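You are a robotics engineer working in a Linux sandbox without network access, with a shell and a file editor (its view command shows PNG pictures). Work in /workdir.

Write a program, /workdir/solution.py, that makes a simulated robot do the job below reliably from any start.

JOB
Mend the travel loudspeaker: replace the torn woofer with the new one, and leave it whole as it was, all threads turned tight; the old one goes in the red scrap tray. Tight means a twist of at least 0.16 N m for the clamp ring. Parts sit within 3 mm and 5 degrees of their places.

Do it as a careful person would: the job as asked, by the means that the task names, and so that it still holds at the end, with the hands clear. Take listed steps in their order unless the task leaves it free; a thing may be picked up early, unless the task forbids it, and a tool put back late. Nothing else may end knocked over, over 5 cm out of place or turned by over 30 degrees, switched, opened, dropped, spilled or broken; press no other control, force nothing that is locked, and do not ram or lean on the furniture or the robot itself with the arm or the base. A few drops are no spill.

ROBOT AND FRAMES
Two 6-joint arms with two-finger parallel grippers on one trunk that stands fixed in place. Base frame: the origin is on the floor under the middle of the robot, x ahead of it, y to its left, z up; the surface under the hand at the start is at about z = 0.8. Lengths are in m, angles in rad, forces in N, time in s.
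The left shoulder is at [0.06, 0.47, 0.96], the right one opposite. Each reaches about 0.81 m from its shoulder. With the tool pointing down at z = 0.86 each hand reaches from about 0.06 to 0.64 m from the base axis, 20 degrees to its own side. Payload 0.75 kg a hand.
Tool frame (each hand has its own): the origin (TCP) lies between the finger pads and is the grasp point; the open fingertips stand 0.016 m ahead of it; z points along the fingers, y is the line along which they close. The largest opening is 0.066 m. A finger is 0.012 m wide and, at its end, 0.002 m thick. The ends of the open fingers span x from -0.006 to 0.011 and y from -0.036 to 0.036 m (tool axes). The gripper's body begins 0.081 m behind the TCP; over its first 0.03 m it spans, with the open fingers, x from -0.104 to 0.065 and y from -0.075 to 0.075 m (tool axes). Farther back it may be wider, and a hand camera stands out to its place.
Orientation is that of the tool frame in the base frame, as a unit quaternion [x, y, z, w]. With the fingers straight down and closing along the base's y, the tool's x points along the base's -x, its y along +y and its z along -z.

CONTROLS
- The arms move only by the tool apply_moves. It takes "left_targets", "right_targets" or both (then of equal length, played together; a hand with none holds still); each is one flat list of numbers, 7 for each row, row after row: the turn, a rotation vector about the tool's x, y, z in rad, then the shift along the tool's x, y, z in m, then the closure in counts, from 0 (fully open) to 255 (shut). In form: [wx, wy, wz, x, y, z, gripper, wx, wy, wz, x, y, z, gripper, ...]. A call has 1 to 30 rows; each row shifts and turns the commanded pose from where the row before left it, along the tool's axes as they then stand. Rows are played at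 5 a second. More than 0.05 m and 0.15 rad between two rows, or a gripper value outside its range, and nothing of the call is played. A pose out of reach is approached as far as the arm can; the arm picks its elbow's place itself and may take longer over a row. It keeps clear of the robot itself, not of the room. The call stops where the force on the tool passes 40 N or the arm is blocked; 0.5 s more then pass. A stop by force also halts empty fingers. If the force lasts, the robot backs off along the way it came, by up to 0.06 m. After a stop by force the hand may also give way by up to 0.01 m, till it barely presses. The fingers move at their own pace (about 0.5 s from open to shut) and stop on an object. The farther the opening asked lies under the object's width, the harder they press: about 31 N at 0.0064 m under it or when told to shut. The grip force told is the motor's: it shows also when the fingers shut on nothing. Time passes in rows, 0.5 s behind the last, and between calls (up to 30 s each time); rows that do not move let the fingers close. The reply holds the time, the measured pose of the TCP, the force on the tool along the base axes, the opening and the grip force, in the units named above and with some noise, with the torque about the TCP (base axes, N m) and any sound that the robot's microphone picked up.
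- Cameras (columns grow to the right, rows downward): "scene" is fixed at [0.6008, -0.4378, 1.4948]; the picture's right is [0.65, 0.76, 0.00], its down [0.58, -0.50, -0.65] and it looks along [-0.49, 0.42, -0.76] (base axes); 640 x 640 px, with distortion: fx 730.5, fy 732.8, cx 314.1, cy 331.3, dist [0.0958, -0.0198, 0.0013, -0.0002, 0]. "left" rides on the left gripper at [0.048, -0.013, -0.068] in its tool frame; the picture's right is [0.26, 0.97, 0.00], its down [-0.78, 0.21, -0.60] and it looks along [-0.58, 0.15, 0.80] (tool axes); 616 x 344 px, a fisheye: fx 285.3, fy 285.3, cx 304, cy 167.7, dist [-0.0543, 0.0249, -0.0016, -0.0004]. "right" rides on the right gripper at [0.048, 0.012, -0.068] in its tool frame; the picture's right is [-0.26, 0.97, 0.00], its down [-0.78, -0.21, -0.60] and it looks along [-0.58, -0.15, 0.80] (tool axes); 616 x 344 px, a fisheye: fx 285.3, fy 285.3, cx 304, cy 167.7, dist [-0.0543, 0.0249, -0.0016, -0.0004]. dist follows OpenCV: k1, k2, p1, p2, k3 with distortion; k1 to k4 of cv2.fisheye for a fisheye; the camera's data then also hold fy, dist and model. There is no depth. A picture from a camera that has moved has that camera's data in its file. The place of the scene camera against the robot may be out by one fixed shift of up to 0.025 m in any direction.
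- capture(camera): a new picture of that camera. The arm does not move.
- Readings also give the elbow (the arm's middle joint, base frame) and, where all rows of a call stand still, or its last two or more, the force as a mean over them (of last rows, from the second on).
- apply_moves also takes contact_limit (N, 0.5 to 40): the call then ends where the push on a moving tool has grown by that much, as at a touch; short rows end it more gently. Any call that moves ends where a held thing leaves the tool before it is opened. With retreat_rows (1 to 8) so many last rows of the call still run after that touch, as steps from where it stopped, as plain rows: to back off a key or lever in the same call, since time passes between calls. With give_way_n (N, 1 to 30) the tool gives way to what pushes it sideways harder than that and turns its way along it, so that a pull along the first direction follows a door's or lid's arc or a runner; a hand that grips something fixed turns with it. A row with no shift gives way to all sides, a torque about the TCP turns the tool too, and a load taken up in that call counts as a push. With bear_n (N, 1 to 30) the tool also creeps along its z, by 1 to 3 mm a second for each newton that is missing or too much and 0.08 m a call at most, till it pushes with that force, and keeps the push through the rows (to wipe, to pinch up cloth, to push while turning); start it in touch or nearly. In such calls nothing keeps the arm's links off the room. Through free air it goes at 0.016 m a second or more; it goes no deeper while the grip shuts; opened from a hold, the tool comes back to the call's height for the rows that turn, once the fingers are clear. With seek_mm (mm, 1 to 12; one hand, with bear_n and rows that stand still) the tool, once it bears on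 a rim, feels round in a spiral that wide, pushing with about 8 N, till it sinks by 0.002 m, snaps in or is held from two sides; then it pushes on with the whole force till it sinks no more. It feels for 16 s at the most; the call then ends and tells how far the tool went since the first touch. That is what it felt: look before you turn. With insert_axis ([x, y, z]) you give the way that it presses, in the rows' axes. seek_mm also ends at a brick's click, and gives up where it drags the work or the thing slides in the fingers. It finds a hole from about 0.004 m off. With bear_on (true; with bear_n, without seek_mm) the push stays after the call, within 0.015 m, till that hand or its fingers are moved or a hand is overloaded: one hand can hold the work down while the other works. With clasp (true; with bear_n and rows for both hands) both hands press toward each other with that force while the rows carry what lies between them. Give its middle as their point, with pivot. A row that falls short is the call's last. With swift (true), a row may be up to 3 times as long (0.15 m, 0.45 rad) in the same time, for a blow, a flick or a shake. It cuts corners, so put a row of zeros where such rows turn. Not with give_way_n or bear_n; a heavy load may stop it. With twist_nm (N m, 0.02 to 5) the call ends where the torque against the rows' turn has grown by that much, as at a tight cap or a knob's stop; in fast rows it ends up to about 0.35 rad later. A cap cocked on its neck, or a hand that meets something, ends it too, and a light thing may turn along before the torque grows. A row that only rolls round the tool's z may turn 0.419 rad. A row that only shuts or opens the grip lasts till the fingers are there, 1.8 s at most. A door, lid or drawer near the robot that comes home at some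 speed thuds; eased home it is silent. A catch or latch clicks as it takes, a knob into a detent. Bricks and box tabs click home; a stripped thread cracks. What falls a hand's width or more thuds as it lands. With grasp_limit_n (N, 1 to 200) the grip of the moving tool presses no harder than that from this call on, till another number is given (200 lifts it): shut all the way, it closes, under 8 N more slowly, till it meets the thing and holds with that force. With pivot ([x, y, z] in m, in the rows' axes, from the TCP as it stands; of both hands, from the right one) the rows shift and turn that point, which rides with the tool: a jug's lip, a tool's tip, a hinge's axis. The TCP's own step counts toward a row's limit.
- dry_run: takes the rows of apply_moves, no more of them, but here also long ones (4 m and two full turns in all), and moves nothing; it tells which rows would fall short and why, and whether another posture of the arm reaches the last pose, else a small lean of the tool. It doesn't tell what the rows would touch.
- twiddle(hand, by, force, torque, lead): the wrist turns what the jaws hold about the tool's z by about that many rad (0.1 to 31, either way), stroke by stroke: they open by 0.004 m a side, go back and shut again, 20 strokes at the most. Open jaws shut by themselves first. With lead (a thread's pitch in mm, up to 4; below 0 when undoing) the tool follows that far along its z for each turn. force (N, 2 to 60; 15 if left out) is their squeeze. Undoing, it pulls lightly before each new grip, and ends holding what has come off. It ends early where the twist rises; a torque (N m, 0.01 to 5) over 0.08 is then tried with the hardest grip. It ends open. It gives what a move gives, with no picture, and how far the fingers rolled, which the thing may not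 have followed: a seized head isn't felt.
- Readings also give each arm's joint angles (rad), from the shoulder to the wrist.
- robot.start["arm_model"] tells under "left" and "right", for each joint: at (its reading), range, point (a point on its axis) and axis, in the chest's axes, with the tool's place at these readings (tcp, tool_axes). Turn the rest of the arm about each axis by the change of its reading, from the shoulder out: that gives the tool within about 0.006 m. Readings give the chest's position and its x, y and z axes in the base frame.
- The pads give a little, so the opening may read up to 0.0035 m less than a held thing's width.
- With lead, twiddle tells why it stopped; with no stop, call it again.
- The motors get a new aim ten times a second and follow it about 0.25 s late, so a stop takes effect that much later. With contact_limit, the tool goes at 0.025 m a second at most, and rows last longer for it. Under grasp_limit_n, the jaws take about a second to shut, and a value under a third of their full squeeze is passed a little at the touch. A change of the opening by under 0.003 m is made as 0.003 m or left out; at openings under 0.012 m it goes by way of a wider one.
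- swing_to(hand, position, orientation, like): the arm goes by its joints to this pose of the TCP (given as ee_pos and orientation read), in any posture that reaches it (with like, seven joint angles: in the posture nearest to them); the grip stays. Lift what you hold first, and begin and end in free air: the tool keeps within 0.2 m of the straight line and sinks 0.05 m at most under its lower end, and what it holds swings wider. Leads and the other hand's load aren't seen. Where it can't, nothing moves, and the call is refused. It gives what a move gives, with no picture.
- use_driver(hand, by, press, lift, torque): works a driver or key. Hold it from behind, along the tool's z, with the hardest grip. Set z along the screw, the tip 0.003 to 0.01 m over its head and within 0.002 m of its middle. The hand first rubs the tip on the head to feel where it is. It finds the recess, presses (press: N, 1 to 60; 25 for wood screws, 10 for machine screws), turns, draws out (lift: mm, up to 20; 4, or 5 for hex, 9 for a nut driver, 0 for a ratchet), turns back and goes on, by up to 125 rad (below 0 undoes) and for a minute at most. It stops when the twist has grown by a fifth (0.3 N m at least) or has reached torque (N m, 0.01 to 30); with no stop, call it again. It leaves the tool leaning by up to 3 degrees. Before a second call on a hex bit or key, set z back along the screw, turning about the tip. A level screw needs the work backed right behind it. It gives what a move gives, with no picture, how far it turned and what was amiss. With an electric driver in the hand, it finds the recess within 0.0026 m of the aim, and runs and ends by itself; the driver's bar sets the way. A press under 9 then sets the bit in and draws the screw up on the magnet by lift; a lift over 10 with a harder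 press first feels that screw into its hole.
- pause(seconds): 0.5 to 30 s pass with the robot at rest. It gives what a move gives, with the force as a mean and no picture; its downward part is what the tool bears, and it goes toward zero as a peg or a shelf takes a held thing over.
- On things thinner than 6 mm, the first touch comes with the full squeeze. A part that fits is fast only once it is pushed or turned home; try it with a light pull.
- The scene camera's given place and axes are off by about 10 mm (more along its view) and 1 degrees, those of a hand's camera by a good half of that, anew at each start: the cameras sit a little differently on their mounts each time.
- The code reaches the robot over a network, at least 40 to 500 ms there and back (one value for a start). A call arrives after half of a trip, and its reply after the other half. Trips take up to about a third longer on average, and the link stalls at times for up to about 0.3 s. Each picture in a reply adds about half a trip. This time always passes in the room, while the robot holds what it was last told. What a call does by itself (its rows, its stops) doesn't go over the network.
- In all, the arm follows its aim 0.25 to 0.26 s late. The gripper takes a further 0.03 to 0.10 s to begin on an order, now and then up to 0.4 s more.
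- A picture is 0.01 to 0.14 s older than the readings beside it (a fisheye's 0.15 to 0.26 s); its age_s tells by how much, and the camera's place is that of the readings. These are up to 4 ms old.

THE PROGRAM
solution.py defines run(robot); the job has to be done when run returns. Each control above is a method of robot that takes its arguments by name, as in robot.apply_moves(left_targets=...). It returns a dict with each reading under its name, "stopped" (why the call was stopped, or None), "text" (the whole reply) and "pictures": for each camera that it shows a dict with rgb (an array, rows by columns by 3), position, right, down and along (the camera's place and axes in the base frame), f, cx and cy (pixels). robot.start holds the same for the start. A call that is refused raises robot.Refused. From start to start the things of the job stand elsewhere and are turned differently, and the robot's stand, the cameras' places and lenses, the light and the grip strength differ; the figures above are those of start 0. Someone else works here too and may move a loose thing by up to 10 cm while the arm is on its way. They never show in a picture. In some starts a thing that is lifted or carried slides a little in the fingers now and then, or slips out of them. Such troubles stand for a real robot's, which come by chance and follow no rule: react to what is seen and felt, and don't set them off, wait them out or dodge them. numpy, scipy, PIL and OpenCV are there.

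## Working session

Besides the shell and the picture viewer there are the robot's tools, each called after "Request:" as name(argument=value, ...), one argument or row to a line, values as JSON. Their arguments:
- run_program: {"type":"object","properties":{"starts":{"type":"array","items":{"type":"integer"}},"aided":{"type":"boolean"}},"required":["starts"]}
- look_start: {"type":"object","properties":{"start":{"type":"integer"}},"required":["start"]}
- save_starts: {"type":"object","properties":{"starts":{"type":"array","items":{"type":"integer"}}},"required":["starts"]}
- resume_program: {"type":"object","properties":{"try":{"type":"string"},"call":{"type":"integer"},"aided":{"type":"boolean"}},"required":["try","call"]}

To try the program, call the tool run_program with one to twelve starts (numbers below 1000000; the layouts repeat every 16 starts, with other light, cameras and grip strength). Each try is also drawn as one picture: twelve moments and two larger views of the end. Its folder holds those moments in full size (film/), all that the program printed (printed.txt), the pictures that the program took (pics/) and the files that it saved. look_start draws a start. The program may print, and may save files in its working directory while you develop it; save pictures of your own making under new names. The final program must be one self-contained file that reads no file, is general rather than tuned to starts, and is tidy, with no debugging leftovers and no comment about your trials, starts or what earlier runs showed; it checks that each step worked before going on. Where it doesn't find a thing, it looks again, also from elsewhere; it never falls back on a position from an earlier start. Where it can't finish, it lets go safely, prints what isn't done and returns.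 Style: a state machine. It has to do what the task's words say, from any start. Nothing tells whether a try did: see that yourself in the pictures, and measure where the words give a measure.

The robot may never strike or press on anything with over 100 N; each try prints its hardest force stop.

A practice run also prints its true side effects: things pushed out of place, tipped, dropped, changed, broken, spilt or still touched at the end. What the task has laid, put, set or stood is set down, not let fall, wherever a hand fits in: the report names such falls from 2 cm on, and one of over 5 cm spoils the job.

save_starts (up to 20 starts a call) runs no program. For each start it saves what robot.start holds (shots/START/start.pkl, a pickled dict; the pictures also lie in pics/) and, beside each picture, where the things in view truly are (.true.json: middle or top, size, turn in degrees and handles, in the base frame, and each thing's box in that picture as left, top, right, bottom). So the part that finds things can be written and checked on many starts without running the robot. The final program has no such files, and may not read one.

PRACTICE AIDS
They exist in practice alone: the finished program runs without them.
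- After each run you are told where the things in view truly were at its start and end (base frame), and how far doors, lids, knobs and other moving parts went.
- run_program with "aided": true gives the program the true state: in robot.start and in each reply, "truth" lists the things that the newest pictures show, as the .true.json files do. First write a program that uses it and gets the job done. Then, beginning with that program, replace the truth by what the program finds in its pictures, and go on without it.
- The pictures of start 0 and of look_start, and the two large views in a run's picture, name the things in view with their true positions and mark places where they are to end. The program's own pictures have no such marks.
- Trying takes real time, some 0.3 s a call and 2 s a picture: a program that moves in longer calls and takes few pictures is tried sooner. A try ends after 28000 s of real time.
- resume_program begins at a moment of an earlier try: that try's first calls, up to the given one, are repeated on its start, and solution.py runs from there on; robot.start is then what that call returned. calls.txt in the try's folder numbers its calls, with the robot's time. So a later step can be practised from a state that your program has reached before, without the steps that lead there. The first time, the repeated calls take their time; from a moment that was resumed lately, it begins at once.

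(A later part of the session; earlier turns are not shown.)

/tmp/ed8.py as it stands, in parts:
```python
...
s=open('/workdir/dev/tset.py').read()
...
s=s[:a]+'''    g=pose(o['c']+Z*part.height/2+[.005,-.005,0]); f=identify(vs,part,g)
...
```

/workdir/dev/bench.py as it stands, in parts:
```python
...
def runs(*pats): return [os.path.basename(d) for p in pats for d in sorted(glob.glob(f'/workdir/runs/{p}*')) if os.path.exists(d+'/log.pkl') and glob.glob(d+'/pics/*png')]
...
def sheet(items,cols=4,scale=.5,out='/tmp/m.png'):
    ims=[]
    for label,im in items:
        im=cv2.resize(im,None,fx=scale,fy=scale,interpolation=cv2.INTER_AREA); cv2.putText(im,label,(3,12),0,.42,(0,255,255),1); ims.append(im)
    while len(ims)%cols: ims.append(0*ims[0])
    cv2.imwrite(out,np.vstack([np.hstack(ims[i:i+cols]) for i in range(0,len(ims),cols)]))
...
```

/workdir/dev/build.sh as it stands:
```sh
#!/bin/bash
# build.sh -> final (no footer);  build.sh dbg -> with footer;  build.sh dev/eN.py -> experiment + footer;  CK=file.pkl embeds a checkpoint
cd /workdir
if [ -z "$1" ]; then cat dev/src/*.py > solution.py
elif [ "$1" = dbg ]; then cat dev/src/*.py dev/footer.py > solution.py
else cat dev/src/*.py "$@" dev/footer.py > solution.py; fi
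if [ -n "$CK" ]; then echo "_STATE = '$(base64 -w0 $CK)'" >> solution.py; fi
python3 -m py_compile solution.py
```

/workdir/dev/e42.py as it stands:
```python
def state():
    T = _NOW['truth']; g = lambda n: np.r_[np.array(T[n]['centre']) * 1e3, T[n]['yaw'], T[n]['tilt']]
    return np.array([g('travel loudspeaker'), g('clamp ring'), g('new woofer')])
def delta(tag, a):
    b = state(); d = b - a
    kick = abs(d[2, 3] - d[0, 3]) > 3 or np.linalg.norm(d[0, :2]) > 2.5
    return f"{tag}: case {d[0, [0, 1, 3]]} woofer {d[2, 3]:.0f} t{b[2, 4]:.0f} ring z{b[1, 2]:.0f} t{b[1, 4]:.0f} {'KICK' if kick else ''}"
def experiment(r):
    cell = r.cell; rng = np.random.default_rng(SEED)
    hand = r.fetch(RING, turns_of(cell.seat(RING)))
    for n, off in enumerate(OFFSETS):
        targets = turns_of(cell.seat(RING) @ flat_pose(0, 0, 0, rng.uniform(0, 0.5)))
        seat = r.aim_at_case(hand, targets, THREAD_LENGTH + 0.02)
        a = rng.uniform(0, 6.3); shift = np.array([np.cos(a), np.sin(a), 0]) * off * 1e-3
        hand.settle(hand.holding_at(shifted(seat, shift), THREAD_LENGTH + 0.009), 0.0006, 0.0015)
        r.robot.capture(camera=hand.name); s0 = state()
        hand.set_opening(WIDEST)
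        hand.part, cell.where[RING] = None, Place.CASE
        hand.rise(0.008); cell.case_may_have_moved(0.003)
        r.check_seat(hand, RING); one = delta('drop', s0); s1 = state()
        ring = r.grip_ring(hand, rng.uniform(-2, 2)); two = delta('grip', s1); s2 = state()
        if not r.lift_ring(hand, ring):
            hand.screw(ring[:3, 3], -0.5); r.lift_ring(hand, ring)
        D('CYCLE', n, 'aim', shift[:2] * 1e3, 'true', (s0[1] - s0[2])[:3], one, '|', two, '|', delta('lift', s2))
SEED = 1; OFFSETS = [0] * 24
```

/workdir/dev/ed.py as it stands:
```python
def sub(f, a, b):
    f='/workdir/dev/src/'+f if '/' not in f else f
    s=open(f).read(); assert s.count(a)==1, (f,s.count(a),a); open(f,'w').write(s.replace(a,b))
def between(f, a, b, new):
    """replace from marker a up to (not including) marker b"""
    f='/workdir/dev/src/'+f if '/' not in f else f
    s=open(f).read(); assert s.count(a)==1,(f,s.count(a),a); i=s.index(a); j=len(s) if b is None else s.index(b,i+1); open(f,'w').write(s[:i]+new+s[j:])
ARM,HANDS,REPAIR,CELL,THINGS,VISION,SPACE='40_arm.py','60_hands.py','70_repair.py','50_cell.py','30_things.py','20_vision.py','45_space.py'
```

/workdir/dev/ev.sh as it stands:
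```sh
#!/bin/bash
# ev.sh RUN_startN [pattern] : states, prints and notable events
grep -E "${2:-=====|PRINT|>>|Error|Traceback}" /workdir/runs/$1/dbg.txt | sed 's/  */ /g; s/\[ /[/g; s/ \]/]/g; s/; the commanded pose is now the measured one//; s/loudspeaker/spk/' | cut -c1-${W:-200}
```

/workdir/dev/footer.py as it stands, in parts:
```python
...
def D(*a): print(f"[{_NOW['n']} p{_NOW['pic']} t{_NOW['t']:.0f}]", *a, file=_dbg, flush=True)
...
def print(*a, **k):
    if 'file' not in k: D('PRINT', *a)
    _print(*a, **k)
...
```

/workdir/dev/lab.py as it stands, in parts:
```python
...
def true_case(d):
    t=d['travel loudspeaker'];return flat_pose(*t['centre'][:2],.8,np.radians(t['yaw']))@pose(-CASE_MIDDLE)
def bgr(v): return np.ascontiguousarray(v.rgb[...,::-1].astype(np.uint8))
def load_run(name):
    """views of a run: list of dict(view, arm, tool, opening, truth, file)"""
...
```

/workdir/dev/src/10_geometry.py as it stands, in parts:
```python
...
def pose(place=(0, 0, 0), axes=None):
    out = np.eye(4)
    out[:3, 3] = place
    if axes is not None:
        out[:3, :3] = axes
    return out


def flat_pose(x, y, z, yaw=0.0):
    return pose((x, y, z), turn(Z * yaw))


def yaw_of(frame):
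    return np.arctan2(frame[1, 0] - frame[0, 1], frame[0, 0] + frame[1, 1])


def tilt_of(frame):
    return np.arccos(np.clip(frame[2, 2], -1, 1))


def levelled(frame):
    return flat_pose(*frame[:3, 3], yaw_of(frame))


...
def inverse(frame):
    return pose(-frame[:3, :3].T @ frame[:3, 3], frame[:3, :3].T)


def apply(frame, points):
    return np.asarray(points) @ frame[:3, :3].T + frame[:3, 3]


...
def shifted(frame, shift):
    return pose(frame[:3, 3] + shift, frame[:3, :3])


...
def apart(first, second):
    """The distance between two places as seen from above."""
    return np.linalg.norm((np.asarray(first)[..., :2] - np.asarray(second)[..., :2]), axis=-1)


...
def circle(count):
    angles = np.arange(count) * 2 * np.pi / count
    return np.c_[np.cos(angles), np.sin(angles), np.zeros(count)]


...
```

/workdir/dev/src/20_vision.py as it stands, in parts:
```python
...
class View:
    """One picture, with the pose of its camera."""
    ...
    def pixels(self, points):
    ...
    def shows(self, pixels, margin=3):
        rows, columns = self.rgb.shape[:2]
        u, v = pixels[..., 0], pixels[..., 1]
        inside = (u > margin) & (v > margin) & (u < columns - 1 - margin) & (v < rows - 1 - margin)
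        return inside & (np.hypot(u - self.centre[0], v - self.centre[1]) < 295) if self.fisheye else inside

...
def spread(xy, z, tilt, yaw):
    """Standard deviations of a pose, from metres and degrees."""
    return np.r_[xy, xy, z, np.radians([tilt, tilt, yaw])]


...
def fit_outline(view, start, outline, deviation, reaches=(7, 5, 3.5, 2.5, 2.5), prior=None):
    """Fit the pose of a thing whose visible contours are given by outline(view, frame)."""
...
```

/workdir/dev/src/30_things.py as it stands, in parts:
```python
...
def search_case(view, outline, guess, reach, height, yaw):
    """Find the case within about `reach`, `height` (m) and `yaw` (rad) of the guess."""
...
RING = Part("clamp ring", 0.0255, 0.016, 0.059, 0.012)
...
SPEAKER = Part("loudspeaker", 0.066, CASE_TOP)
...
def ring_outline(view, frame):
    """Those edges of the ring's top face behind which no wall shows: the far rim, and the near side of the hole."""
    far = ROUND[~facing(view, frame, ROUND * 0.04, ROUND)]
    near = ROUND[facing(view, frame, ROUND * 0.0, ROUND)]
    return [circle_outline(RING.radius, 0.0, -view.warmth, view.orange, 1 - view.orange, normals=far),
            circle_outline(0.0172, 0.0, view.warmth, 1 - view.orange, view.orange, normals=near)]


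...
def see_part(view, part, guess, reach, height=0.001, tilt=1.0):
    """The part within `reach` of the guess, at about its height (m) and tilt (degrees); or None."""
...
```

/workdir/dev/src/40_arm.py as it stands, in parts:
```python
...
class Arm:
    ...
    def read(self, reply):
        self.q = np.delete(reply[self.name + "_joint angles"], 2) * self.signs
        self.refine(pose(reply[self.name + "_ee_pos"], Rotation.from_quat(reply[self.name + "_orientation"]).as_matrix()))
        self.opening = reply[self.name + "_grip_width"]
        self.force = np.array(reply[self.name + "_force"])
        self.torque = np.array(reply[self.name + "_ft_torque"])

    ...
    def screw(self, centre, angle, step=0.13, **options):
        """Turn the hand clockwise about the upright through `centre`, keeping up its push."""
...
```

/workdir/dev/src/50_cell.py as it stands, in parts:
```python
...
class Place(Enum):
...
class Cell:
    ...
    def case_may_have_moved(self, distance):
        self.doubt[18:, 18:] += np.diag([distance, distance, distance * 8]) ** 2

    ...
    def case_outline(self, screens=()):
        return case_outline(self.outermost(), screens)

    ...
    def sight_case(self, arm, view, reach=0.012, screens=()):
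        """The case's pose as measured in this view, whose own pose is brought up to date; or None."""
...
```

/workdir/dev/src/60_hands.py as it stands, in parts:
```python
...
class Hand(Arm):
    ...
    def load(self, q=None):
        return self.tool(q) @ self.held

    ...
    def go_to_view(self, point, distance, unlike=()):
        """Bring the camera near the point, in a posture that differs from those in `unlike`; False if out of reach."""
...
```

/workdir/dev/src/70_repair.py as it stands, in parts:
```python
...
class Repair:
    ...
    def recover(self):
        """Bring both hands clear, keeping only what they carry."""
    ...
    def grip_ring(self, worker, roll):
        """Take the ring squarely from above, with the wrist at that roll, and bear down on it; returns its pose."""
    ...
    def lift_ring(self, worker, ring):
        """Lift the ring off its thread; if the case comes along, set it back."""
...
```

```bash
cd /workdir; W=230 dev/ev.sh $(ls runs | tail -1) 'CYCLE|Error|Trouble|>>' | sed 's/^\[[^]]*\] //; s/\. / /g; s/\.\]/]/g'
```

```text
CYCLE 0 aim [0 -0] true [-1 0 22] drop: case [0 0 0] woofer 0 t0 ring z856 t0 | grip: case [0 0 0] woofer 0 t0 ring z856 t0 | lift: case [1 0 5] woofer 15 t0 ring z880 t3 KICK
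>> apply_moves ['stopped in row 8 (left hand): the held thing left the tool']
 raise Trouble(f"the {self.name} arm was {reply['stopped'].split(';')[0]}")
<run_path>.Trouble: the left arm was stopped in row 8 (left hand): the held thing left the tool
```

```bash
cd /workdir; python3 - <<'EOF'
exec(open('/workdir/dev/ed.py').read())
sub('/workdir/dev/e42.py','''        if not r.lift_ring(hand, ring):
            hand.screw(ring[:3, 3], -0.5); r.lift_ring(hand, ring)
''','''        hand.screw(ring[:3, 3], -0.7)
        if not r.lift_ring(hand, ring):
            hand.screw(ring[:3, 3], -0.5); r.lift_ring(hand, ring)
''')
EOF
CK=runs/062_start14/ck_0231_SEAT_RING.pkl dev/build.sh dev/e42.py; python3 dev/calls.py 064_start14 268 310 | cut -c1-170
```

```text
268 look l louds [419 36 824] y-134 t0 | grill [379 124 810] y-149 t0 | ring [440 59 865] y-137 t0 | torn [388 240 816] y-14 t0 | new [441 59 843] y-71 t0
269 apply l n1 t523 p[438.5 62. 879.1] q5 -1.98 F[ 2 -1 0] Tz0.01 w65.5 {'grasp_limit_n': 200}
270 apply l n4 t525 p[438.4 62.6 884.8] q5 -1.99 F[ 0 0 -2] Tz-0.02 w65.5
271 look l ring [441 59 856] y-137 t0
272 apply l n30 t532 p[441.9 62.1 901.8] q5 1.30 F[-5 5 -1] Tz-0.03 w65.5
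273 apply l n3 t534 p[442.2 61.7 900.9] q5 1.43 F[-5 5 -1] Tz-0.02 w65.5
274 look l 
275 apply l n2 t536 p[442.5 61.4 888.1] q5 1.43 F[ 5 -6 -1] Tz-0.03 w65.5
276 swing l n0 t537 p[442.5 61.6 885.8] q5 1.43 F[ 6 -6 0] Tz0.01 w65.5
277 apply l n7 t539 p[442.1 61.7 868.9] q5 1.43 F[-1 0 1] Tz0.00 w65.5
278 apply l n2 t540 p[442.3 61.5 868.6] q5 1.43 F[ 2 -3 1] Tz0.02 w65.5
279 apply l n1 t542 p[441.8 62.2 868.7] q5 1.43 F[-2 1 0] Tz0.04 w50.8 {'grasp_limit_n': 4}
280 apply l n2 t544 p[441.8 62.1 868.7] q5 1.43 F[-1 3 1] Tz0.02 w50.0 {'grasp_limit_n': 200}
281 apply l n2 t545 p[441.9 62.2 868.6] q5 1.43 F[ 3 -2 15] Tz0.03 w50.0
282 look l 
283 look l 
284 apply l n9 t548 p[440.9 63.3 876.6] q5 1.43 F[-1 1 -3] Tz0.00 w50.0
285 look l louds [420 36 824] y-129 t0 | ring [440 61 868] y-136 t3 | new [441 60 843] y-56 t0
286 apply l n6 t551 p[440.5 64.5 888.7] q5 1.43 F[-1 0 -3] Tz0.03 w50.0
287 look l ring [440 62 880] y-136 t3
288 apply l n14 t555 p[443. 62.2 893.9] q5 0.33 F[ 3 -3 -1] Tz0.02 w50.0
289 look l ring [443 57 885] y161 t4
290 swing l n0 t557 p[443. 62.1 894.4] q5 0.33 F[ 4 -3 0] Tz0.05 w50.0
291 apply l n4 t559 p[442.7 64.1 886. ] q5 0.33 F[ 5 -6 0] Tz-0.02 w50.0
292 apply l n2 t560 p[441.9 63.8 886. ] q5 0.33 F[ 3 -2 0] Tz0.00 w50.0
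293 apply l n2 t561 p[441.9 64. 890.1] q5 0.33 F[-2 2 -2] Tz-0.01 w50.0
294 apply l n2 t562 p[442. 63.9 890.2] q5 0.33 F[ 0 1 -1] Tz0.00 w50.0
295 look l ring [442 59 881] y161 t3
296 swing l n0 t564 p[442. 63.8 890.5] q5 0.33 F[0 1 0] Tz0.04 w50.0
297 apply l n2 t566 p[442.1 63.7 887.2] q5 0.33 F[ 6 -5 -1] Tz-0.02 w50.0
298 apply l n2 t567 p[442. 63.7 886.1] q5 0.33 F[ 3 -3 -1] Tz-0.01 w50.0
299 swing l n0 t568 p[442. 63.8 886.2] q5 0.33 F[ 4 -2 0] Tz0.02 w50.0
300 apply l n5 t570 p[442.7 63. 876.9] q5 0.33 F[-2 2 0] Tz0.02 w50.0
301 apply l n2 t571 p[441.9 64.1 877.9] q5 0.33 F[ 0 0 -1] Tz0.02 w50.0
302 apply l n2 t572 p[442. 64. 877.9] q5 0.33 F[ 0 0 -1] Tz0.02 w50.0
303 look l ring [442 59 869] y161 t3
304 apply l n1 t574 p[441.9 64.4 879. ] q5 0.33 F[-4 4 -1] Tz0.00 w65.8 {'grasp_limit_n': 200}
305 apply l n4 t576 p[441.3 65.7 882.9] q5 0.33 F[ 1 0 -2] Tz-0.02 w65.8
306 look l ring [440 60 856] y161 t0
307 apply l n5 t578 p[441.2 64.5 901.1] q5 0.31 F[-5 5 -2] Tz0.03 w65.8
308 look l 
309 apply l n2 t580 p[441.6 63.8 888.6] q5 0.31 F[0 0 2] Tz-0.01 w65.8
310 swing l n0 t581 p[441.5 63.9 888.2] q5 0.31 F[ 1 -1 2] Tz-0.01 w65.8
```

Request:
resume_program(
  try="062_start14",
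  call=231,
  aided=true,
)

```text
start 14: the program crashed; ended at 678 s after 141 calls; force stops 0; side effects: ts ring is still touched; picture: runs/065_start14/film.png
truly, at the start (base frame, m): travel loudspeaker middle [0.432, 0.021, 0.824], turned -139.0 degrees; new woofer middle [0.494, -0.107, 0.812], turned -63.0 degrees; clamp ring middle [0.456, 0.042, 0.851], turned -139.0 degrees; round grille middle [0.456, 0.042, 0.852], turned -139.0 degrees; torn woofer middle [0.456, 0.042, 0.843], turned -139.0 degrees; red scrap tray top [0.39, 0.24, 0.804], turned -87.0 degrees; scrap tray middle [0.39, 0.24, 0.812], turned -87.0 degrees; index card middle [0.64, 0.265, 0.801], turned 0.0 degrees; fault note middle [0.71, 0.12, 0.802], turned -82.0 degrees; rubber stamp middle [0.745, 0.235, 0.833], turned -90.0 degrees; bottom cover middle [0.701, 0.0, 0.802], turned -88.0 degrees
truly, at the end (base frame, m): travel loudspeaker middle [0.451, 0.036, 0.824], turned -74.0 degrees; new woofer middle [0.442, 0.066, 0.843], turned 9.0 degrees; clamp ring middle [0.444, 0.062, 0.883], turned 134.0 degrees; round grille middle [0.379, 0.124, 0.81], turned -149.0 degrees; torn woofer middle [0.388, 0.24, 0.816], turned -14.0 degrees; red scrap tray top [0.391, 0.239, 0.804], turned -87.0 degrees; scrap tray middle [0.391, 0.239, 0.812], turned -87.0 degrees; bottom cover middle [0.701, 0.0, 0.802], turned -88.0 degrees; fault note middle [0.71, 0.12, 0.802], turned -82.0 degrees; index card middle [0.64, 0.265, 0.801], turned 0.0 degrees; rubber stamp middle [0.745, 0.235, 0.833], turned -90.0 degrees; screw tray middle [0.65, -0.305, 0.804], turned -90.0 degrees; battery link middle [0.674, -0.339, 0.804], turned -82.0 degrees; laptop middle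 [0.713, -0.6, 0.813], turned -90.0 degrees; ink pad middle [0.8, 0.295, 0.805], turned -90.0 degrees
Traceback (most recent call last):
  File "solution.py", line 2518, in run
    try: _run(_Proxy(robot)); D('===== END', TR())
         ~~~~^^^^^^^^^^^^^^^
  File "solution.py", line 2514, in _run
    if 'experiment' in globals(): return experiment(r)
                                         ~~~~~~~~~~^^^
  File "solution.py", line 2417, in experiment
    seat = r.aim_at_case(hand, targets, THREAD_LENGTH + 0.02)
  File "solution.py", line 2131, in aim_at_case
    raise Trouble("the speaker has moved")
<run_path>.Trouble: the speaker has moved
```

```bash
cd /workdir; W=230 dev/ev.sh $(ls runs | tail -1) 'CYCLE|Error|Trouble|>>' | sed 's/^\[[^]]*\] //; s/\. / /g; s/\.\]/]/g'
```

```text
CYCLE 0 aim [0 -0] true [-1 -1 21] drop: case [0 0 0] woofer 0 t0 ring z856 t0 | grip: case [0 1 0] woofer 1 t0 ring z856 t0 | lift: case [0 0 0] woofer 0 t0 ring z881 t1 
CYCLE 1 aim [-0 0] true [0 0 22] drop: case [0 0 0] woofer 0 t0 ring z856 t0 | grip: case [0 0 0] woofer 0 t0 ring z856 t0 | lift: case [11 -5 24] woofer 26 t0 ring z880 t1 KICK
CYCLE 2 aim [-0 0] true [1 0 23] drop: case [1 0 0] woofer 1 t0 ring z856 t0 | grip: case [0 0 0] woofer 0 t0 ring z856 t0 | lift: case [20 4 36] woofer 52 t0 ring z881 t1 KICK
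 raise Trouble("the speaker has moved")
<run_path>.Trouble: the speaker has moved
```

```bash
cd /workdir; python3 - <<'EOF'
exec(open('/workdir/dev/ed.py').read())
between('/workdir/dev/e42.py','        ring = r.grip_ring(hand, rng',None,'''        notes = []
        for tries in range(5):
            try:
                s1 = state(); ring = r.grip_ring(hand, rng.uniform(-2, 2)); notes.append(delta('grip', s1) if 'KICK' in delta('grip', s1) else '')
                if tries: hand.screw(ring[:3, 3], -0.4)
                else: hand.screw(ring[:3, 3], -0.1)
                if r.lift_ring(hand, ring): break
                notes.append('case came')
            except Trouble as t:
                notes.append(str(t)[-24:]); r.recover(); cell.where[SPEAKER] = Place.BENCH; cell.where[RING] = Place.CASE
                hand.go_to_view(cell.case[:3, 3] + Z * 0.05, 0.17); hand.sight_case(0.03)
        D('CYCLE', n, 'aim', shift[:2] * 1e3, 'true', (s0[1] - s0[2])[:3], one, '|', *notes)
        cell.case_may_have_moved(0.02); hand.sight_case(0.03)
SEED = 2; OFFSETS = [0] * 6 + [1.0] * 10 + [1.6] * 10
''')
EOF
CK=runs/062_start14/ck_0231_SEAT_RING.pkl dev/build.sh dev/e42.py
```

```text
(no output)
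```

Request:
resume_program(
  try="062_start14",
  call=231,
  aided=true,
)

```text
start 14: the program crashed; ended at 1241 s after 582 calls; force stops 0; side effects: none; picture: runs/066_start14/film.png
truly, at the start (base frame, m): travel loudspeaker middle [0.432, 0.021, 0.824], turned -139.0 degrees; new woofer middle [0.494, -0.107, 0.812], turned -63.0 degrees; clamp ring middle [0.456, 0.042, 0.851], turned -139.0 degrees; round grille middle [0.456, 0.042, 0.852], turned -139.0 degrees; torn woofer middle [0.456, 0.042, 0.843], turned -139.0 degrees; red scrap tray top [0.39, 0.24, 0.804], turned -87.0 degrees; scrap tray middle [0.39, 0.24, 0.812], turned -87.0 degrees; index card middle [0.64, 0.265, 0.801], turned 0.0 degrees; fault note middle [0.71, 0.12, 0.802], turned -82.0 degrees; rubber stamp middle [0.745, 0.235, 0.833], turned -90.0 degrees; bottom cover middle [0.701, 0.0, 0.802], turned -88.0 degrees
truly, at the end (base frame, m): travel loudspeaker middle [0.416, 0.042, 0.824], turned -124.0 degrees; new woofer middle [0.433, 0.068, 0.843], turned -48.0 degrees; clamp ring middle [0.433, 0.068, 0.856], turned 55.0 degrees; round grille middle [0.379, 0.124, 0.81], turned -149.0 degrees; torn woofer middle [0.388, 0.24, 0.816], turned -14.0 degrees; scrap tray middle [0.391, 0.239, 0.812], turned -87.0 degrees; bottom cover middle [0.701, 0.0, 0.802], turned -88.0 degrees; index card middle [0.64, 0.265, 0.801], turned 0.0 degrees; screw tray middle [0.65, -0.305, 0.804], turned -90.0 degrees; battery link middle [0.674, -0.339, 0.804], turned -82.0 degrees; laptop middle [0.713, -0.6, 0.813], turned -90.0 degrees
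Traceback (most recent call last):
  File "solution.py", line 2526, in run
    try: _run(_Proxy(robot)); D('===== END', TR())
         ~~~~^^^^^^^^^^^^^^^
  File "solution.py", line 2522, in _run
    if 'experiment' in globals(): return experiment(r)
                                         ~~~~~~~~~~^^^
  File "solution.py", line 2424, in experiment
    r.check_seat(hand, RING); one = delta('drop', s0); s1 = state()
    ~~~~~~~~~~~~^^^^^^^^^^^^
  File "solution.py", line 2305, in check_seat
    raise Trouble(f"the {part.name} does not sit right")
<run_path>.Trouble: the clamp ring does not sit right
```

```bash
cd /workdir; W=230 dev/ev.sh $(ls runs | tail -1) 'CYCLE|Error|Trouble' | sed 's/^\[[^]]*\] //; s/\. / /g; s/\.\]/]/g'
```

```text
CYCLE 0 aim [-0 0] true [0 -1 21] drop: case [0 0 0] woofer 0 t0 ring z856 t0 | 
CYCLE 1 aim [-0 -0] true [0 -1 20] drop: case [0 0 0] woofer 0 t0 ring z856 t0 | 
CYCLE 2 aim [0 0] true [0 -1 21] drop: case [0 0 0] woofer 0 t0 ring z856 t0 | 
CYCLE 3 aim [-0 -0] true [0 -1 22] drop: case [0 0 0] woofer 0 t0 ring z856 t0 | 
CYCLE 4 aim [-0 -0] true [1 -1 21] drop: case [0 0 0] woofer 0 t0 ring z856 t0 | 
CYCLE 5 aim [0 -0] true [1 -1 23] drop: case [0 0 0] woofer 0 t0 ring z856 t0 | 
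CYCLE 6 aim [0.4 0.9] true [1 0 24] drop: case [0 0 0] woofer -1 t0 ring z856 t0 | 
CYCLE 7 aim [0.8 -0.6] true [2 -1 22] drop: case [0 -1 1] woofer 1 t0 ring z856 t0 | 
CYCLE 8 aim [0.9 -0.4] true [1 -1 23] drop: case [0 0 0] woofer 0 t0 ring z856 t0 | 
CYCLE 9 aim [0.8 0.6] true [1 0 22] drop: case [0 0 0] woofer 0 t0 ring z856 t0 | 
CYCLE 10 aim [0.8 -0.7] true [2 -1 20] drop: case [0 0 0] woofer 1 t0 ring z856 t0 | 
CYCLE 11 aim [-0.6 -0.8] true [0 -2 22] drop: case [1 0 0] woofer 1 t0 ring z856 t0 | 
CYCLE 12 aim [-0.8 -0.6] true [0 0 19] drop: case [0 0 0] woofer 0 t0 ring z856 t0 | 
 raise Trouble(f"the {part.name} does not sit right")
<run_path>.Trouble: the clamp ring does not sit right
```

```bash
cd /workdir; W=230 dev/ev.sh 066_start14 'judge' | sed 's/^\[[^]]*\] //' | tr '\n' ';' | sed 's/judge clamp ring//g'; echo; W=250 dev/ev.sh 066_start14 . | grep -v '^ ' | tail -12; python3 dev/calls.py 066_start14 806 815 | cut -c1-200
```

```text
 [-0.5 0. 5.2] 0.6; [-0. -0.7 5.1] 0.5; [0.3 -0.5 5.] 0.2; [0.3 -0.6 5.] 0.4; [-0.2 -0.8 4.9] 0.4; [0.2 -0.6 5.] 0.4; [-0.2 -0.6 4.7] 0.6; [-0.4 -0.6 4.7] 0.6; [-0.5 -0.3 4.8] 0.3; [0. -0.8 4.9] 0.3; [0.3 -0.7 4.9] 0.4; [-0.4 -0.4 4.6] 0.5; [0.2 -0.6 4.9] 0.2; [-2.4 0. 4.9] 0.9;
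[790 p129 t1215] screw -0.1 Tz -0.39 F 9.7 z 867.8 w 0.0504
[795 p132 t1220] CYCLE 12 aim [-0.8 -0.6] true [0. 0. 19.] drop: case [0. 0. 0.] woofer 0 t0 ring z856 t0 | 
[796 p133 t1220] learn left 126 0.96 miss [-0.7 1.4 -0.5 -0.2 -0.1 0.1] rest [0. -0.1 -0.3 -0.2 -0.1 -0.] case [441. 68.] -124.0 err [0.2 0.3 -0.4 0.1 -1.5 -1.] [-0.5 -1.2 -0.1]
[798 p134 t1224] learn left 118 0.94 miss [-0.3 -1.5 -0.2 0.5 -1. 0.3] rest [0. -0.5 0.1 0.4 -0.8 0.2] case [440.1 67.3] -123.9 err [0.3 0.3 -0.4 -0.2 -1.4 -0.9] [-0.5 -1.2 -0.1]
[801 p134 t1228] settle left 3 [-0. -0.9 -0.5 0. -0.1 0.]
[802 p135 t1228] learn left 124 0.97 miss [0.1 0.1 0.2 0. -0.3 0.] rest [0. -0. 0.1 -0. -0.2 0.] case [439.9 67.3] -123.9 err [0.3 0.3 -0.4 -0.2 -1.3 -0.9] [-0.5 -1.2 -0.1]
[805 p135 t1232] settle left 3 [0.5 -0.7 -1.8 -0. 0.1 0.1]
[809 p135 t1238] settle left 4 [0. -0.3 0.2 -0.1 0. 0.1]
[813 p137 t1241] learn left 201 0.97 miss [-0.1 -0.7 -0. -0. -0.6 0.1] rest [0.1 -0.1 -0. -0. -0.4 0.] case [439.1 66.8] -123.8 err [0.3 0.3 -0.4 -0.3 -1.2 -0.8] [-0.5 -1.2 -0.1]
[813 p137 t1241] judge clamp ring [-2.4 0. 4.9] 0.9
[813 p137 t1241] Traceback (most recent call last):
<run_path>.Trouble: the clamp ring does not sit right
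806 apply l n6 t1224 p[436.2 73.7 896. ] q5 -1.17 F[ 2 -3 0] Tz0.04 w50.4
807 look l louds [416 42 824] y-124 t0 | grill [379 124 810] y-149 t0 | ring [433 69 883] y55 t1 | torn [388 240 816] y-14 t0 | new [433 68 843] y-48 t0
808 swing l n0 t1225 p[436.3 73.7 896.5] q5 -1.17 F[ 3 -2 -1] Tz-0.02 w50.4
809 apply l n5 t1227 p[434.3 70.3 888.1] q5 -1.16 F[0 1 1] Tz0.03 w50.4
810 apply l n2 t1228 p[434.4 70. 887.8] q5 -1.16 F[ 1 -1 1] Tz-0.02 w50.4
811 look l ring [432 65 875] y55 t1
812 swing l n0 t1230 p[434.1 70. 887.5] q5 -1.16 F[ 0 -1 0] Tz-0.02 w50.4
813 apply l n2 t1231 p[435.2 71.2 886.5] q5 -1.16 F[ 6 -6 0] Tz0.03 w50.4
814 apply l n2 t1232 p[435.4 71.1 886.6] q5 -1.16 F[ 3 -4 1] Tz0.00 w50.4
815 swing l n0 t1233 p[435.4 71.2 886.7] q5 -1.16 F[ 3 -2 0] Tz-0.03 w50.4
```

```bash
cd /workdir; cat > /tmp/b24.py <<'EOF'
exec(open('/workdir/dev/bench.py').read())
V={v['pic']:v for v in load_run('066')}
items=[]
for p in (137,127):
    v=V[p]; view=v['view']; T=v['truth']
    out=case_outline(RING); s=fit_outline(view,search_case(view,out,true_case(T),0.015,0.005,0.05),out,spread(0.004,0.003,1.0,3))
    seat=levelled(s.frame@pose(Z*.048))@pose(Z*(RING.seat-.048))
    for dz in (0,0.0045):
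        ring=see_part(view,RING,shifted(seat,Z*dz),0.01,0.003,5)
        print(p,dz,ring and (ring.support,ring.share,(inverse(seat)@ring.frame)[:3,3]*1e3))
        if not ring: continue
        im=cv2.resize(bgr(view),None,fx=3,fy=3,interpolation=cv2.INTER_CUBIC)
        for c in ring_outline(view,ring.frame):
            for u in view.pixels(apply(ring.frame,c.points)): cv2.circle(im,tuple(np.round(u*3+1).astype(int).tolist()),2,(255,0,255),-1)
        c=(view.pixels(ring.frame[:3,3])*3).astype(int); items.append((f'{p} {dz}',cv2.getRectSubPix(im,(560,500),(float(c[0]),float(c[1])))))
sheet(items,2,1)
EOF
python3 /tmp/b24.py
```

```text
137 0 (94, np.float64(0.9791666666666666), array([-2.41, -0.01,  4.89]))
137 0.0045 (94, np.float64(0.9791666666666666), array([-2.4 , -0.01,  4.88]))
127 0 (84, np.float64(0.8936170212765957), array([ 0.18, -0.62,  4.85]))
127 0.0045 (84, np.float64(0.8936170212765957), array([ 0.18, -0.62,  4.85]))
```

View /tmp/m.png

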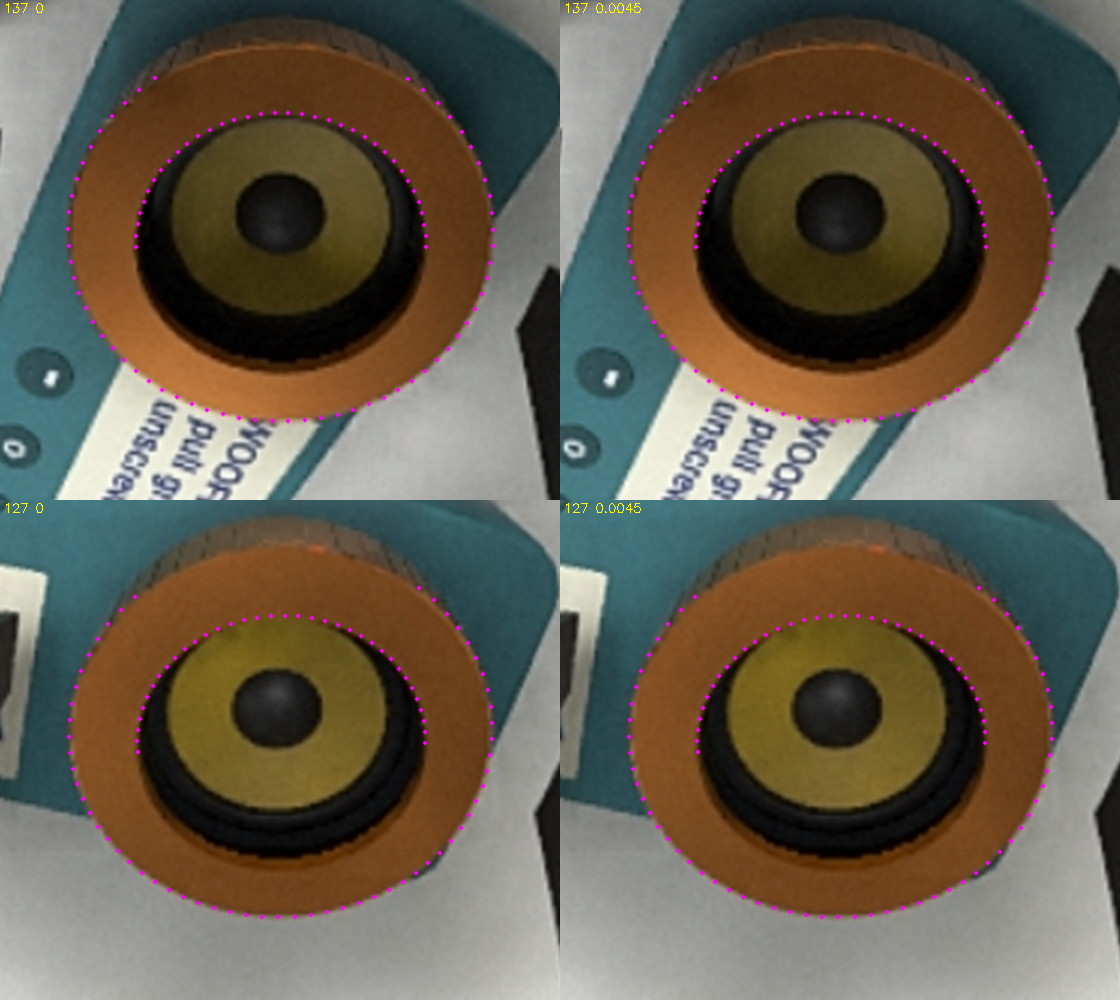

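```bash
cd /workdir; for d in runs/05[6-9]* runs/06[0-5]*; do echo -n "$(basename $d): "; grep judge $d/dbg.txt | sed 's/^\[[^]]*\] judge //; s/  */ /g; s/new woofer/N/; s/clamp ring/R/; s/grille/G/' | head -6 | tr '\n' ';'; echo; done | grep ';'
cat > /tmp/b25.py <<'EOF'
exec(open('/workdir/dev/bench.py').read())
V={v['pic']:v for v in load_run('066')}
v=V[137]; view=v['view']; T=v['truth']
out=case_outline(RING); s=fit_outline(view,search_case(view,out,true_case(T),0.015,0.005,0.05),out,spread(0.004,0.003,1.0,3))
im=cv2.resize(bgr(view),None,fx=2.5,fy=2.5,interpolation=cv2.INTER_CUBIC)
c=out(view,s.frame)[0]
for u in view.pixels(apply(s.frame,c.points)): cv2.circle(im,tuple(np.round(u*2.5+.75).astype(int).tolist()),2,(255,0,255),-1)
cv2.imwrite('/tmp/m.png',im); print(np.sqrt(np.diag(s.covariance))*U, s.frame[:3,3], np.degrees(tilt_of(s.frame)))
EOF
python3 /tmp/b25.py
```

```text
059_start7: N [ 39.6 -94.6 -54.7] 175.1;
060_start7: N [ 39.1 -94.9 -54. ] 177.0;N [153.6 3.5 -53.5] 179.7;N [144. -1. -54.7] 178.8;N [138. -10.5 -53.2] 177.5;N [130.1 -1.7 -54.5] 178.1;N [121.9 6. -55.1] 179.7;
061_start7: N [ 39.6 -94.9 -55.4] 176.3;N [152.3 3.2 -55.9] 179.4;N [149.6 -2.2 -34.1] 66.4;N [143.6 6. -34.5] 66.9;N [153.4 2.5 -31.2] 1.9;N [-0.2 0.5 -0.2] 0.3;
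062_start0: N [-0.4 0.4 -0.2] 0.5;R [ 0.6 -0.4 6.2] 1.2;R [-0.2 -0.6 4.8] 0.2;R [-0.2 -0.5 4.6] 0.2;R [-0.1 -0.5 4.7] 0.4;R [-0.1 -0.5 4.7] 0.4;
062_start10: N [-0.6 0.6 -0.2] 0.3;R [-0.1 -0.2 4.8] 0.3;R [ 0.3 -0.3 0.4] 0.6;G [ 0.1 -0. 1.4] 0.1;G [0. 0.1 0.2] 0.2;
062_start12: N [-0.5 0.2 -0.2] 0.0;R [-0.2 -0.9 4.8] 0.6;R [-0.6 -0.2 0.5] 0.2;G [-0.2 0.2 1.5] 0.0;G [-0. -0. 0.1] 0.3;
062_start14: N [-0.6 -0.1 -0. ] 0.2;
062_start15: N [-0.5 0.4 0.1] 0.4;R [-0.1 -0.4 5.4] 1.5;R [ 0.4 -0.5 0.4] 0.7;G [-0.2 0.1 1.4] 0.2;G [0.1 0. 0.5] 0.1;
062_start2: N [-0.5 0.6 -0.2] 0.2;R [137.2 -57.1 -43.3] 0.9;R [0.2 0.2 5.3] 0.7;R [ 0.2 -0.5 0.5] 0.5;G [0.3 0. 1.3] 0.0;G [0.1 0.1 0.1] 0.3;
062_start9: N [0.5 0. 0.1] 0.4;R [-0. 0. 4.7] 1.7;R [-0.3 -0.5 0.6] 0.8;G [0.2 0.4 1.5] 0.2;G [-0. 0. 0.1] 0.1;
064_start14: R [-0.5 -0. 5.2] 0.7;R [ 0.4 -0.6 5.1] 0.2;
065_start14: R [-0.5 -0.1 5.2] 0.7;R [ 0.1 -0.8 5. ] 0.4;R [-0.3 -0.6 4.9] 0.3;
[0.15 0.16 0.24 0.25 0.23 0.06] [0.44 0.07 0.8 ] 0.6078315691033029
```

View /tmp/m.png

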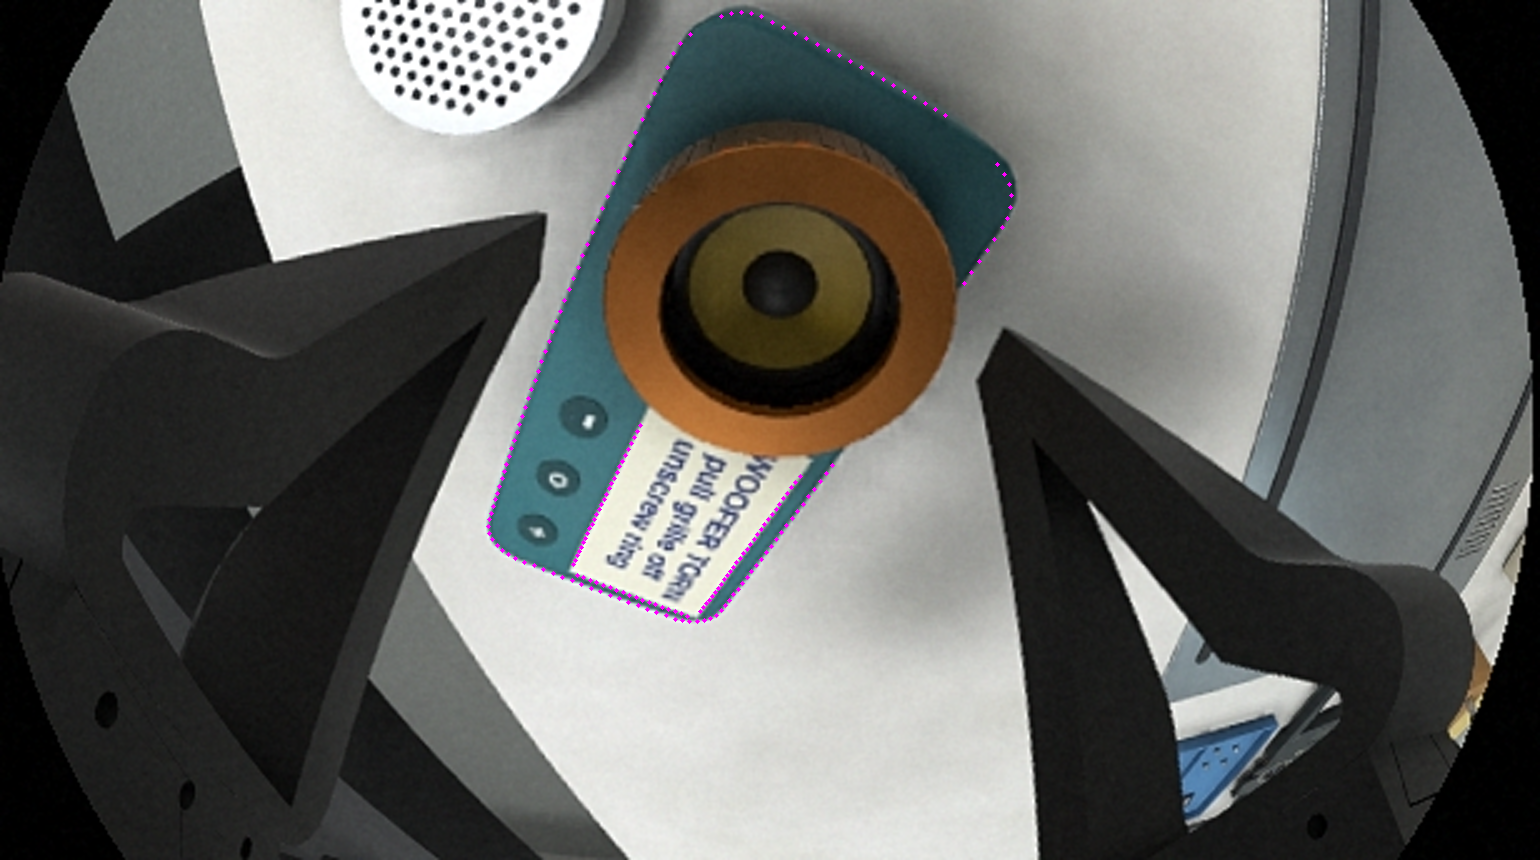

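```bash
cd /workdir; cat > /tmp/b26.py <<'EOF'
exec(open('/workdir/dev/bench.py').read())
data=[]
for run in runs('061','062','065','066'):
    for v in load_run(run):
        T=v['truth']; view=v['view']
        if not all(n in T for n in('travel loudspeaker','clamp ring')) or v['opening']<.06: continue
        if T['travel loudspeaker']['tilt']>0: continue
        C=true_case(T); r=np.array(T['clamp ring']['centre'])
        if apart(r,C[:3,3])>.003 or r[2]>.858 or T['clamp ring']['tilt']>0: continue
        if 'round grille' in T and apart(T['round grille']['centre'],r)<.05: continue
        if np.linalg.norm(view.frame[:3,3]-r)>.16 or not view.shows(view.pixels(r),30): continue
        out=case_outline(RING); s=fit_outline(view,search_case(view,out,C,0.015,0.005,0.05),out,spread(0.004,0.003,1.0,3))
        if not s or s.share<.7: continue
        seat=levelled(s.frame@pose(Z*.048))@pose(Z*(r[2]-.8+.008-.048))
        ring=see_part(view,RING,seat,0.008,0.003,3)
        if not ring or ring.share<.8: continue
        data.append(dict(run=run,pic=v['pic'],view=view,case=s,ring=ring,ztrue=r[2]+.008))
        for k in ('smooth','saturation','neutral','dull','grey','red','yellow','orange','warmth'): view.__dict__.pop(k,None)
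        view.rgb=view.rgb.astype(np.uint8)
        for k in ('colour','teal','pale','dark'): view.__dict__.pop(k,None)
rows=[]
for d in data:
    s=d['case']; seat=levelled(s.frame@pose(Z*.048)); eye=apply(inverse(seat),d['view'].frame[:3,3]); m=apply(inverse(seat),d['ring'].frame[:3,3])
    rows.append([np.degrees(np.arctan2(eye[1],eye[0])),np.hypot(*eye[:2])*1e3,m[0]*1e3,m[1]*1e3,(m[2]+.848-d['ztrue'])*1e3,np.degrees(tilt_of(s.frame)),s.support])
rows=np.array(rows); print(len(rows))
for a in range(-180,180,30):
    k=(rows[:,0]>=a)&(rows[:,0]<a+30)
    if k.any(): print(a,k.sum(),'mean',rows[k,1:].mean(0),'sd',rows[k,2:5].std(0),'max',abs(rows[k,2:4]).max(0))
pickle.dump([(d['run'],d['pic'],d['view'].__dict__,d['case'].frame,d['ring'].frame,d['ztrue']) for d in data],open('/tmp/ringcase.pkl','wb'))
for d,r in zip(data,rows):
    if np.hypot(r[2],r[3])>1.3: print(d['run'],d['pic'],r)
EOF
python3 /tmp/b26.py
```

```text
125
-180 3 mean [ 51.78  -1.18  -0.12   0.13   0.39 187.  ] sd [0.87 0.09 0.27] max [2.41 0.22]
-150 8 mean [ 49.05  -1.13  -0.37   0.12   0.46 168.12] sd [1.01 0.11 0.42] max [3.34 0.5 ]
-120 18 mean [ 43.67  -0.18  -0.58   0.21   0.13 162.83] sd [0.09 0.14 0.4 ] max [0.38 0.88]
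-90 17 mean [ 46.63   0.09  -0.59   0.29   0.18 166.12] sd [0.14 0.12 0.38] max [0.29 0.82]
-60 9 mean [ 49.01   0.36  -0.5    0.29   0.28 141.44] sd [0.06 0.11 0.18] max [0.47 0.62]
-30 1 mean [49.    0.61 -0.22  0.04  0.16 91.  ] sd [0. 0. 0.] max [0.61 0.22]
0 7 mean [52.9   0.55  0.18  0.07  0.22 81.43] sd [0.04 0.05 0.26] max [0.63 0.22]
30 8 mean [ 50.58   0.39   0.59   0.64   0.25 105.88] sd [0.09 0.06 0.35] max [0.52 0.68]
60 16 mean [ 42.65   0.2    0.5    0.5    0.57 137.06] sd [0.1  0.1  0.44] max [0.36 0.64]
90 14 mean [ 49.03  -0.09   0.63   0.54   1.01 117.71] sd [0.19 0.17 0.84] max [0.37 0.9 ]
120 13 mean [ 47.56  -0.29   0.39   0.47   0.48 146.77] sd [0.09 0.19 0.39] max [0.46 0.97]
150 11 mean [ 43.52  -0.3    0.19   0.16   0.26 192.91] sd [0.1  0.1  0.25] max [0.48 0.26]
062_start12 50 [-148.04   58.52   -3.34   -0.17    0.95    1.33  138.  ]
066_start14 8 [-148.05   49.57   -2.04   -0.25    0.28    1.21  201.  ]
066_start14 78 [-141.46   49.73   -1.48   -0.34    0.01    0.75  199.  ]
066_start14 137 [-153.6    48.76   -2.41   -0.01   -0.11    0.61  201.  ]
```

```bash
cd /workdir; cat > /tmp/b27.py <<'EOF'
exec(open('/workdir/dev/bench.py').read())
D=pickle.load(open('/tmp/ringcase.pkl','rb'))
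def mk(d):
    v=View.__new__(View); v.__dict__.update(d); v.rgb=v.rgb.astype(np.float32); return v
if __name__=='__main__':
  ims=[]
  for run,pic,d,case,ring,z in D:
    if (run,pic) not in(('062_start12',50),('066_start14',8)): continue
    view=mk(d); out=case_outline(RING)
    im=cv2.resize(bgr(view),None,fx=4,fy=4,interpolation=cv2.INTER_CUBIC); im=np.clip((im/255.)**.6*255,0,255).astype(np.uint8)
    good=flat_pose(*ring[:2,3],case[2,3],yaw_of(case))
    for fr,col in((case,(255,0,255)),(good,(0,255,255))):
        c=out(view,fr)[0]
        for u in view.pixels(apply(fr,c.points)): cv2.circle(im,tuple(np.round(u*4+1.5).astype(int).tolist()),2,col,-1)
    c=(view.pixels(ring[:3,3])*4).astype(int); ims.append(im[:1050,max(0,c[0]-420):max(0,c[0]-420)+760])
  cv2.imwrite('/tmp/m.png',np.hstack(ims))
EOF
python3 /tmp/b27.py
```

```text
(no output)
```

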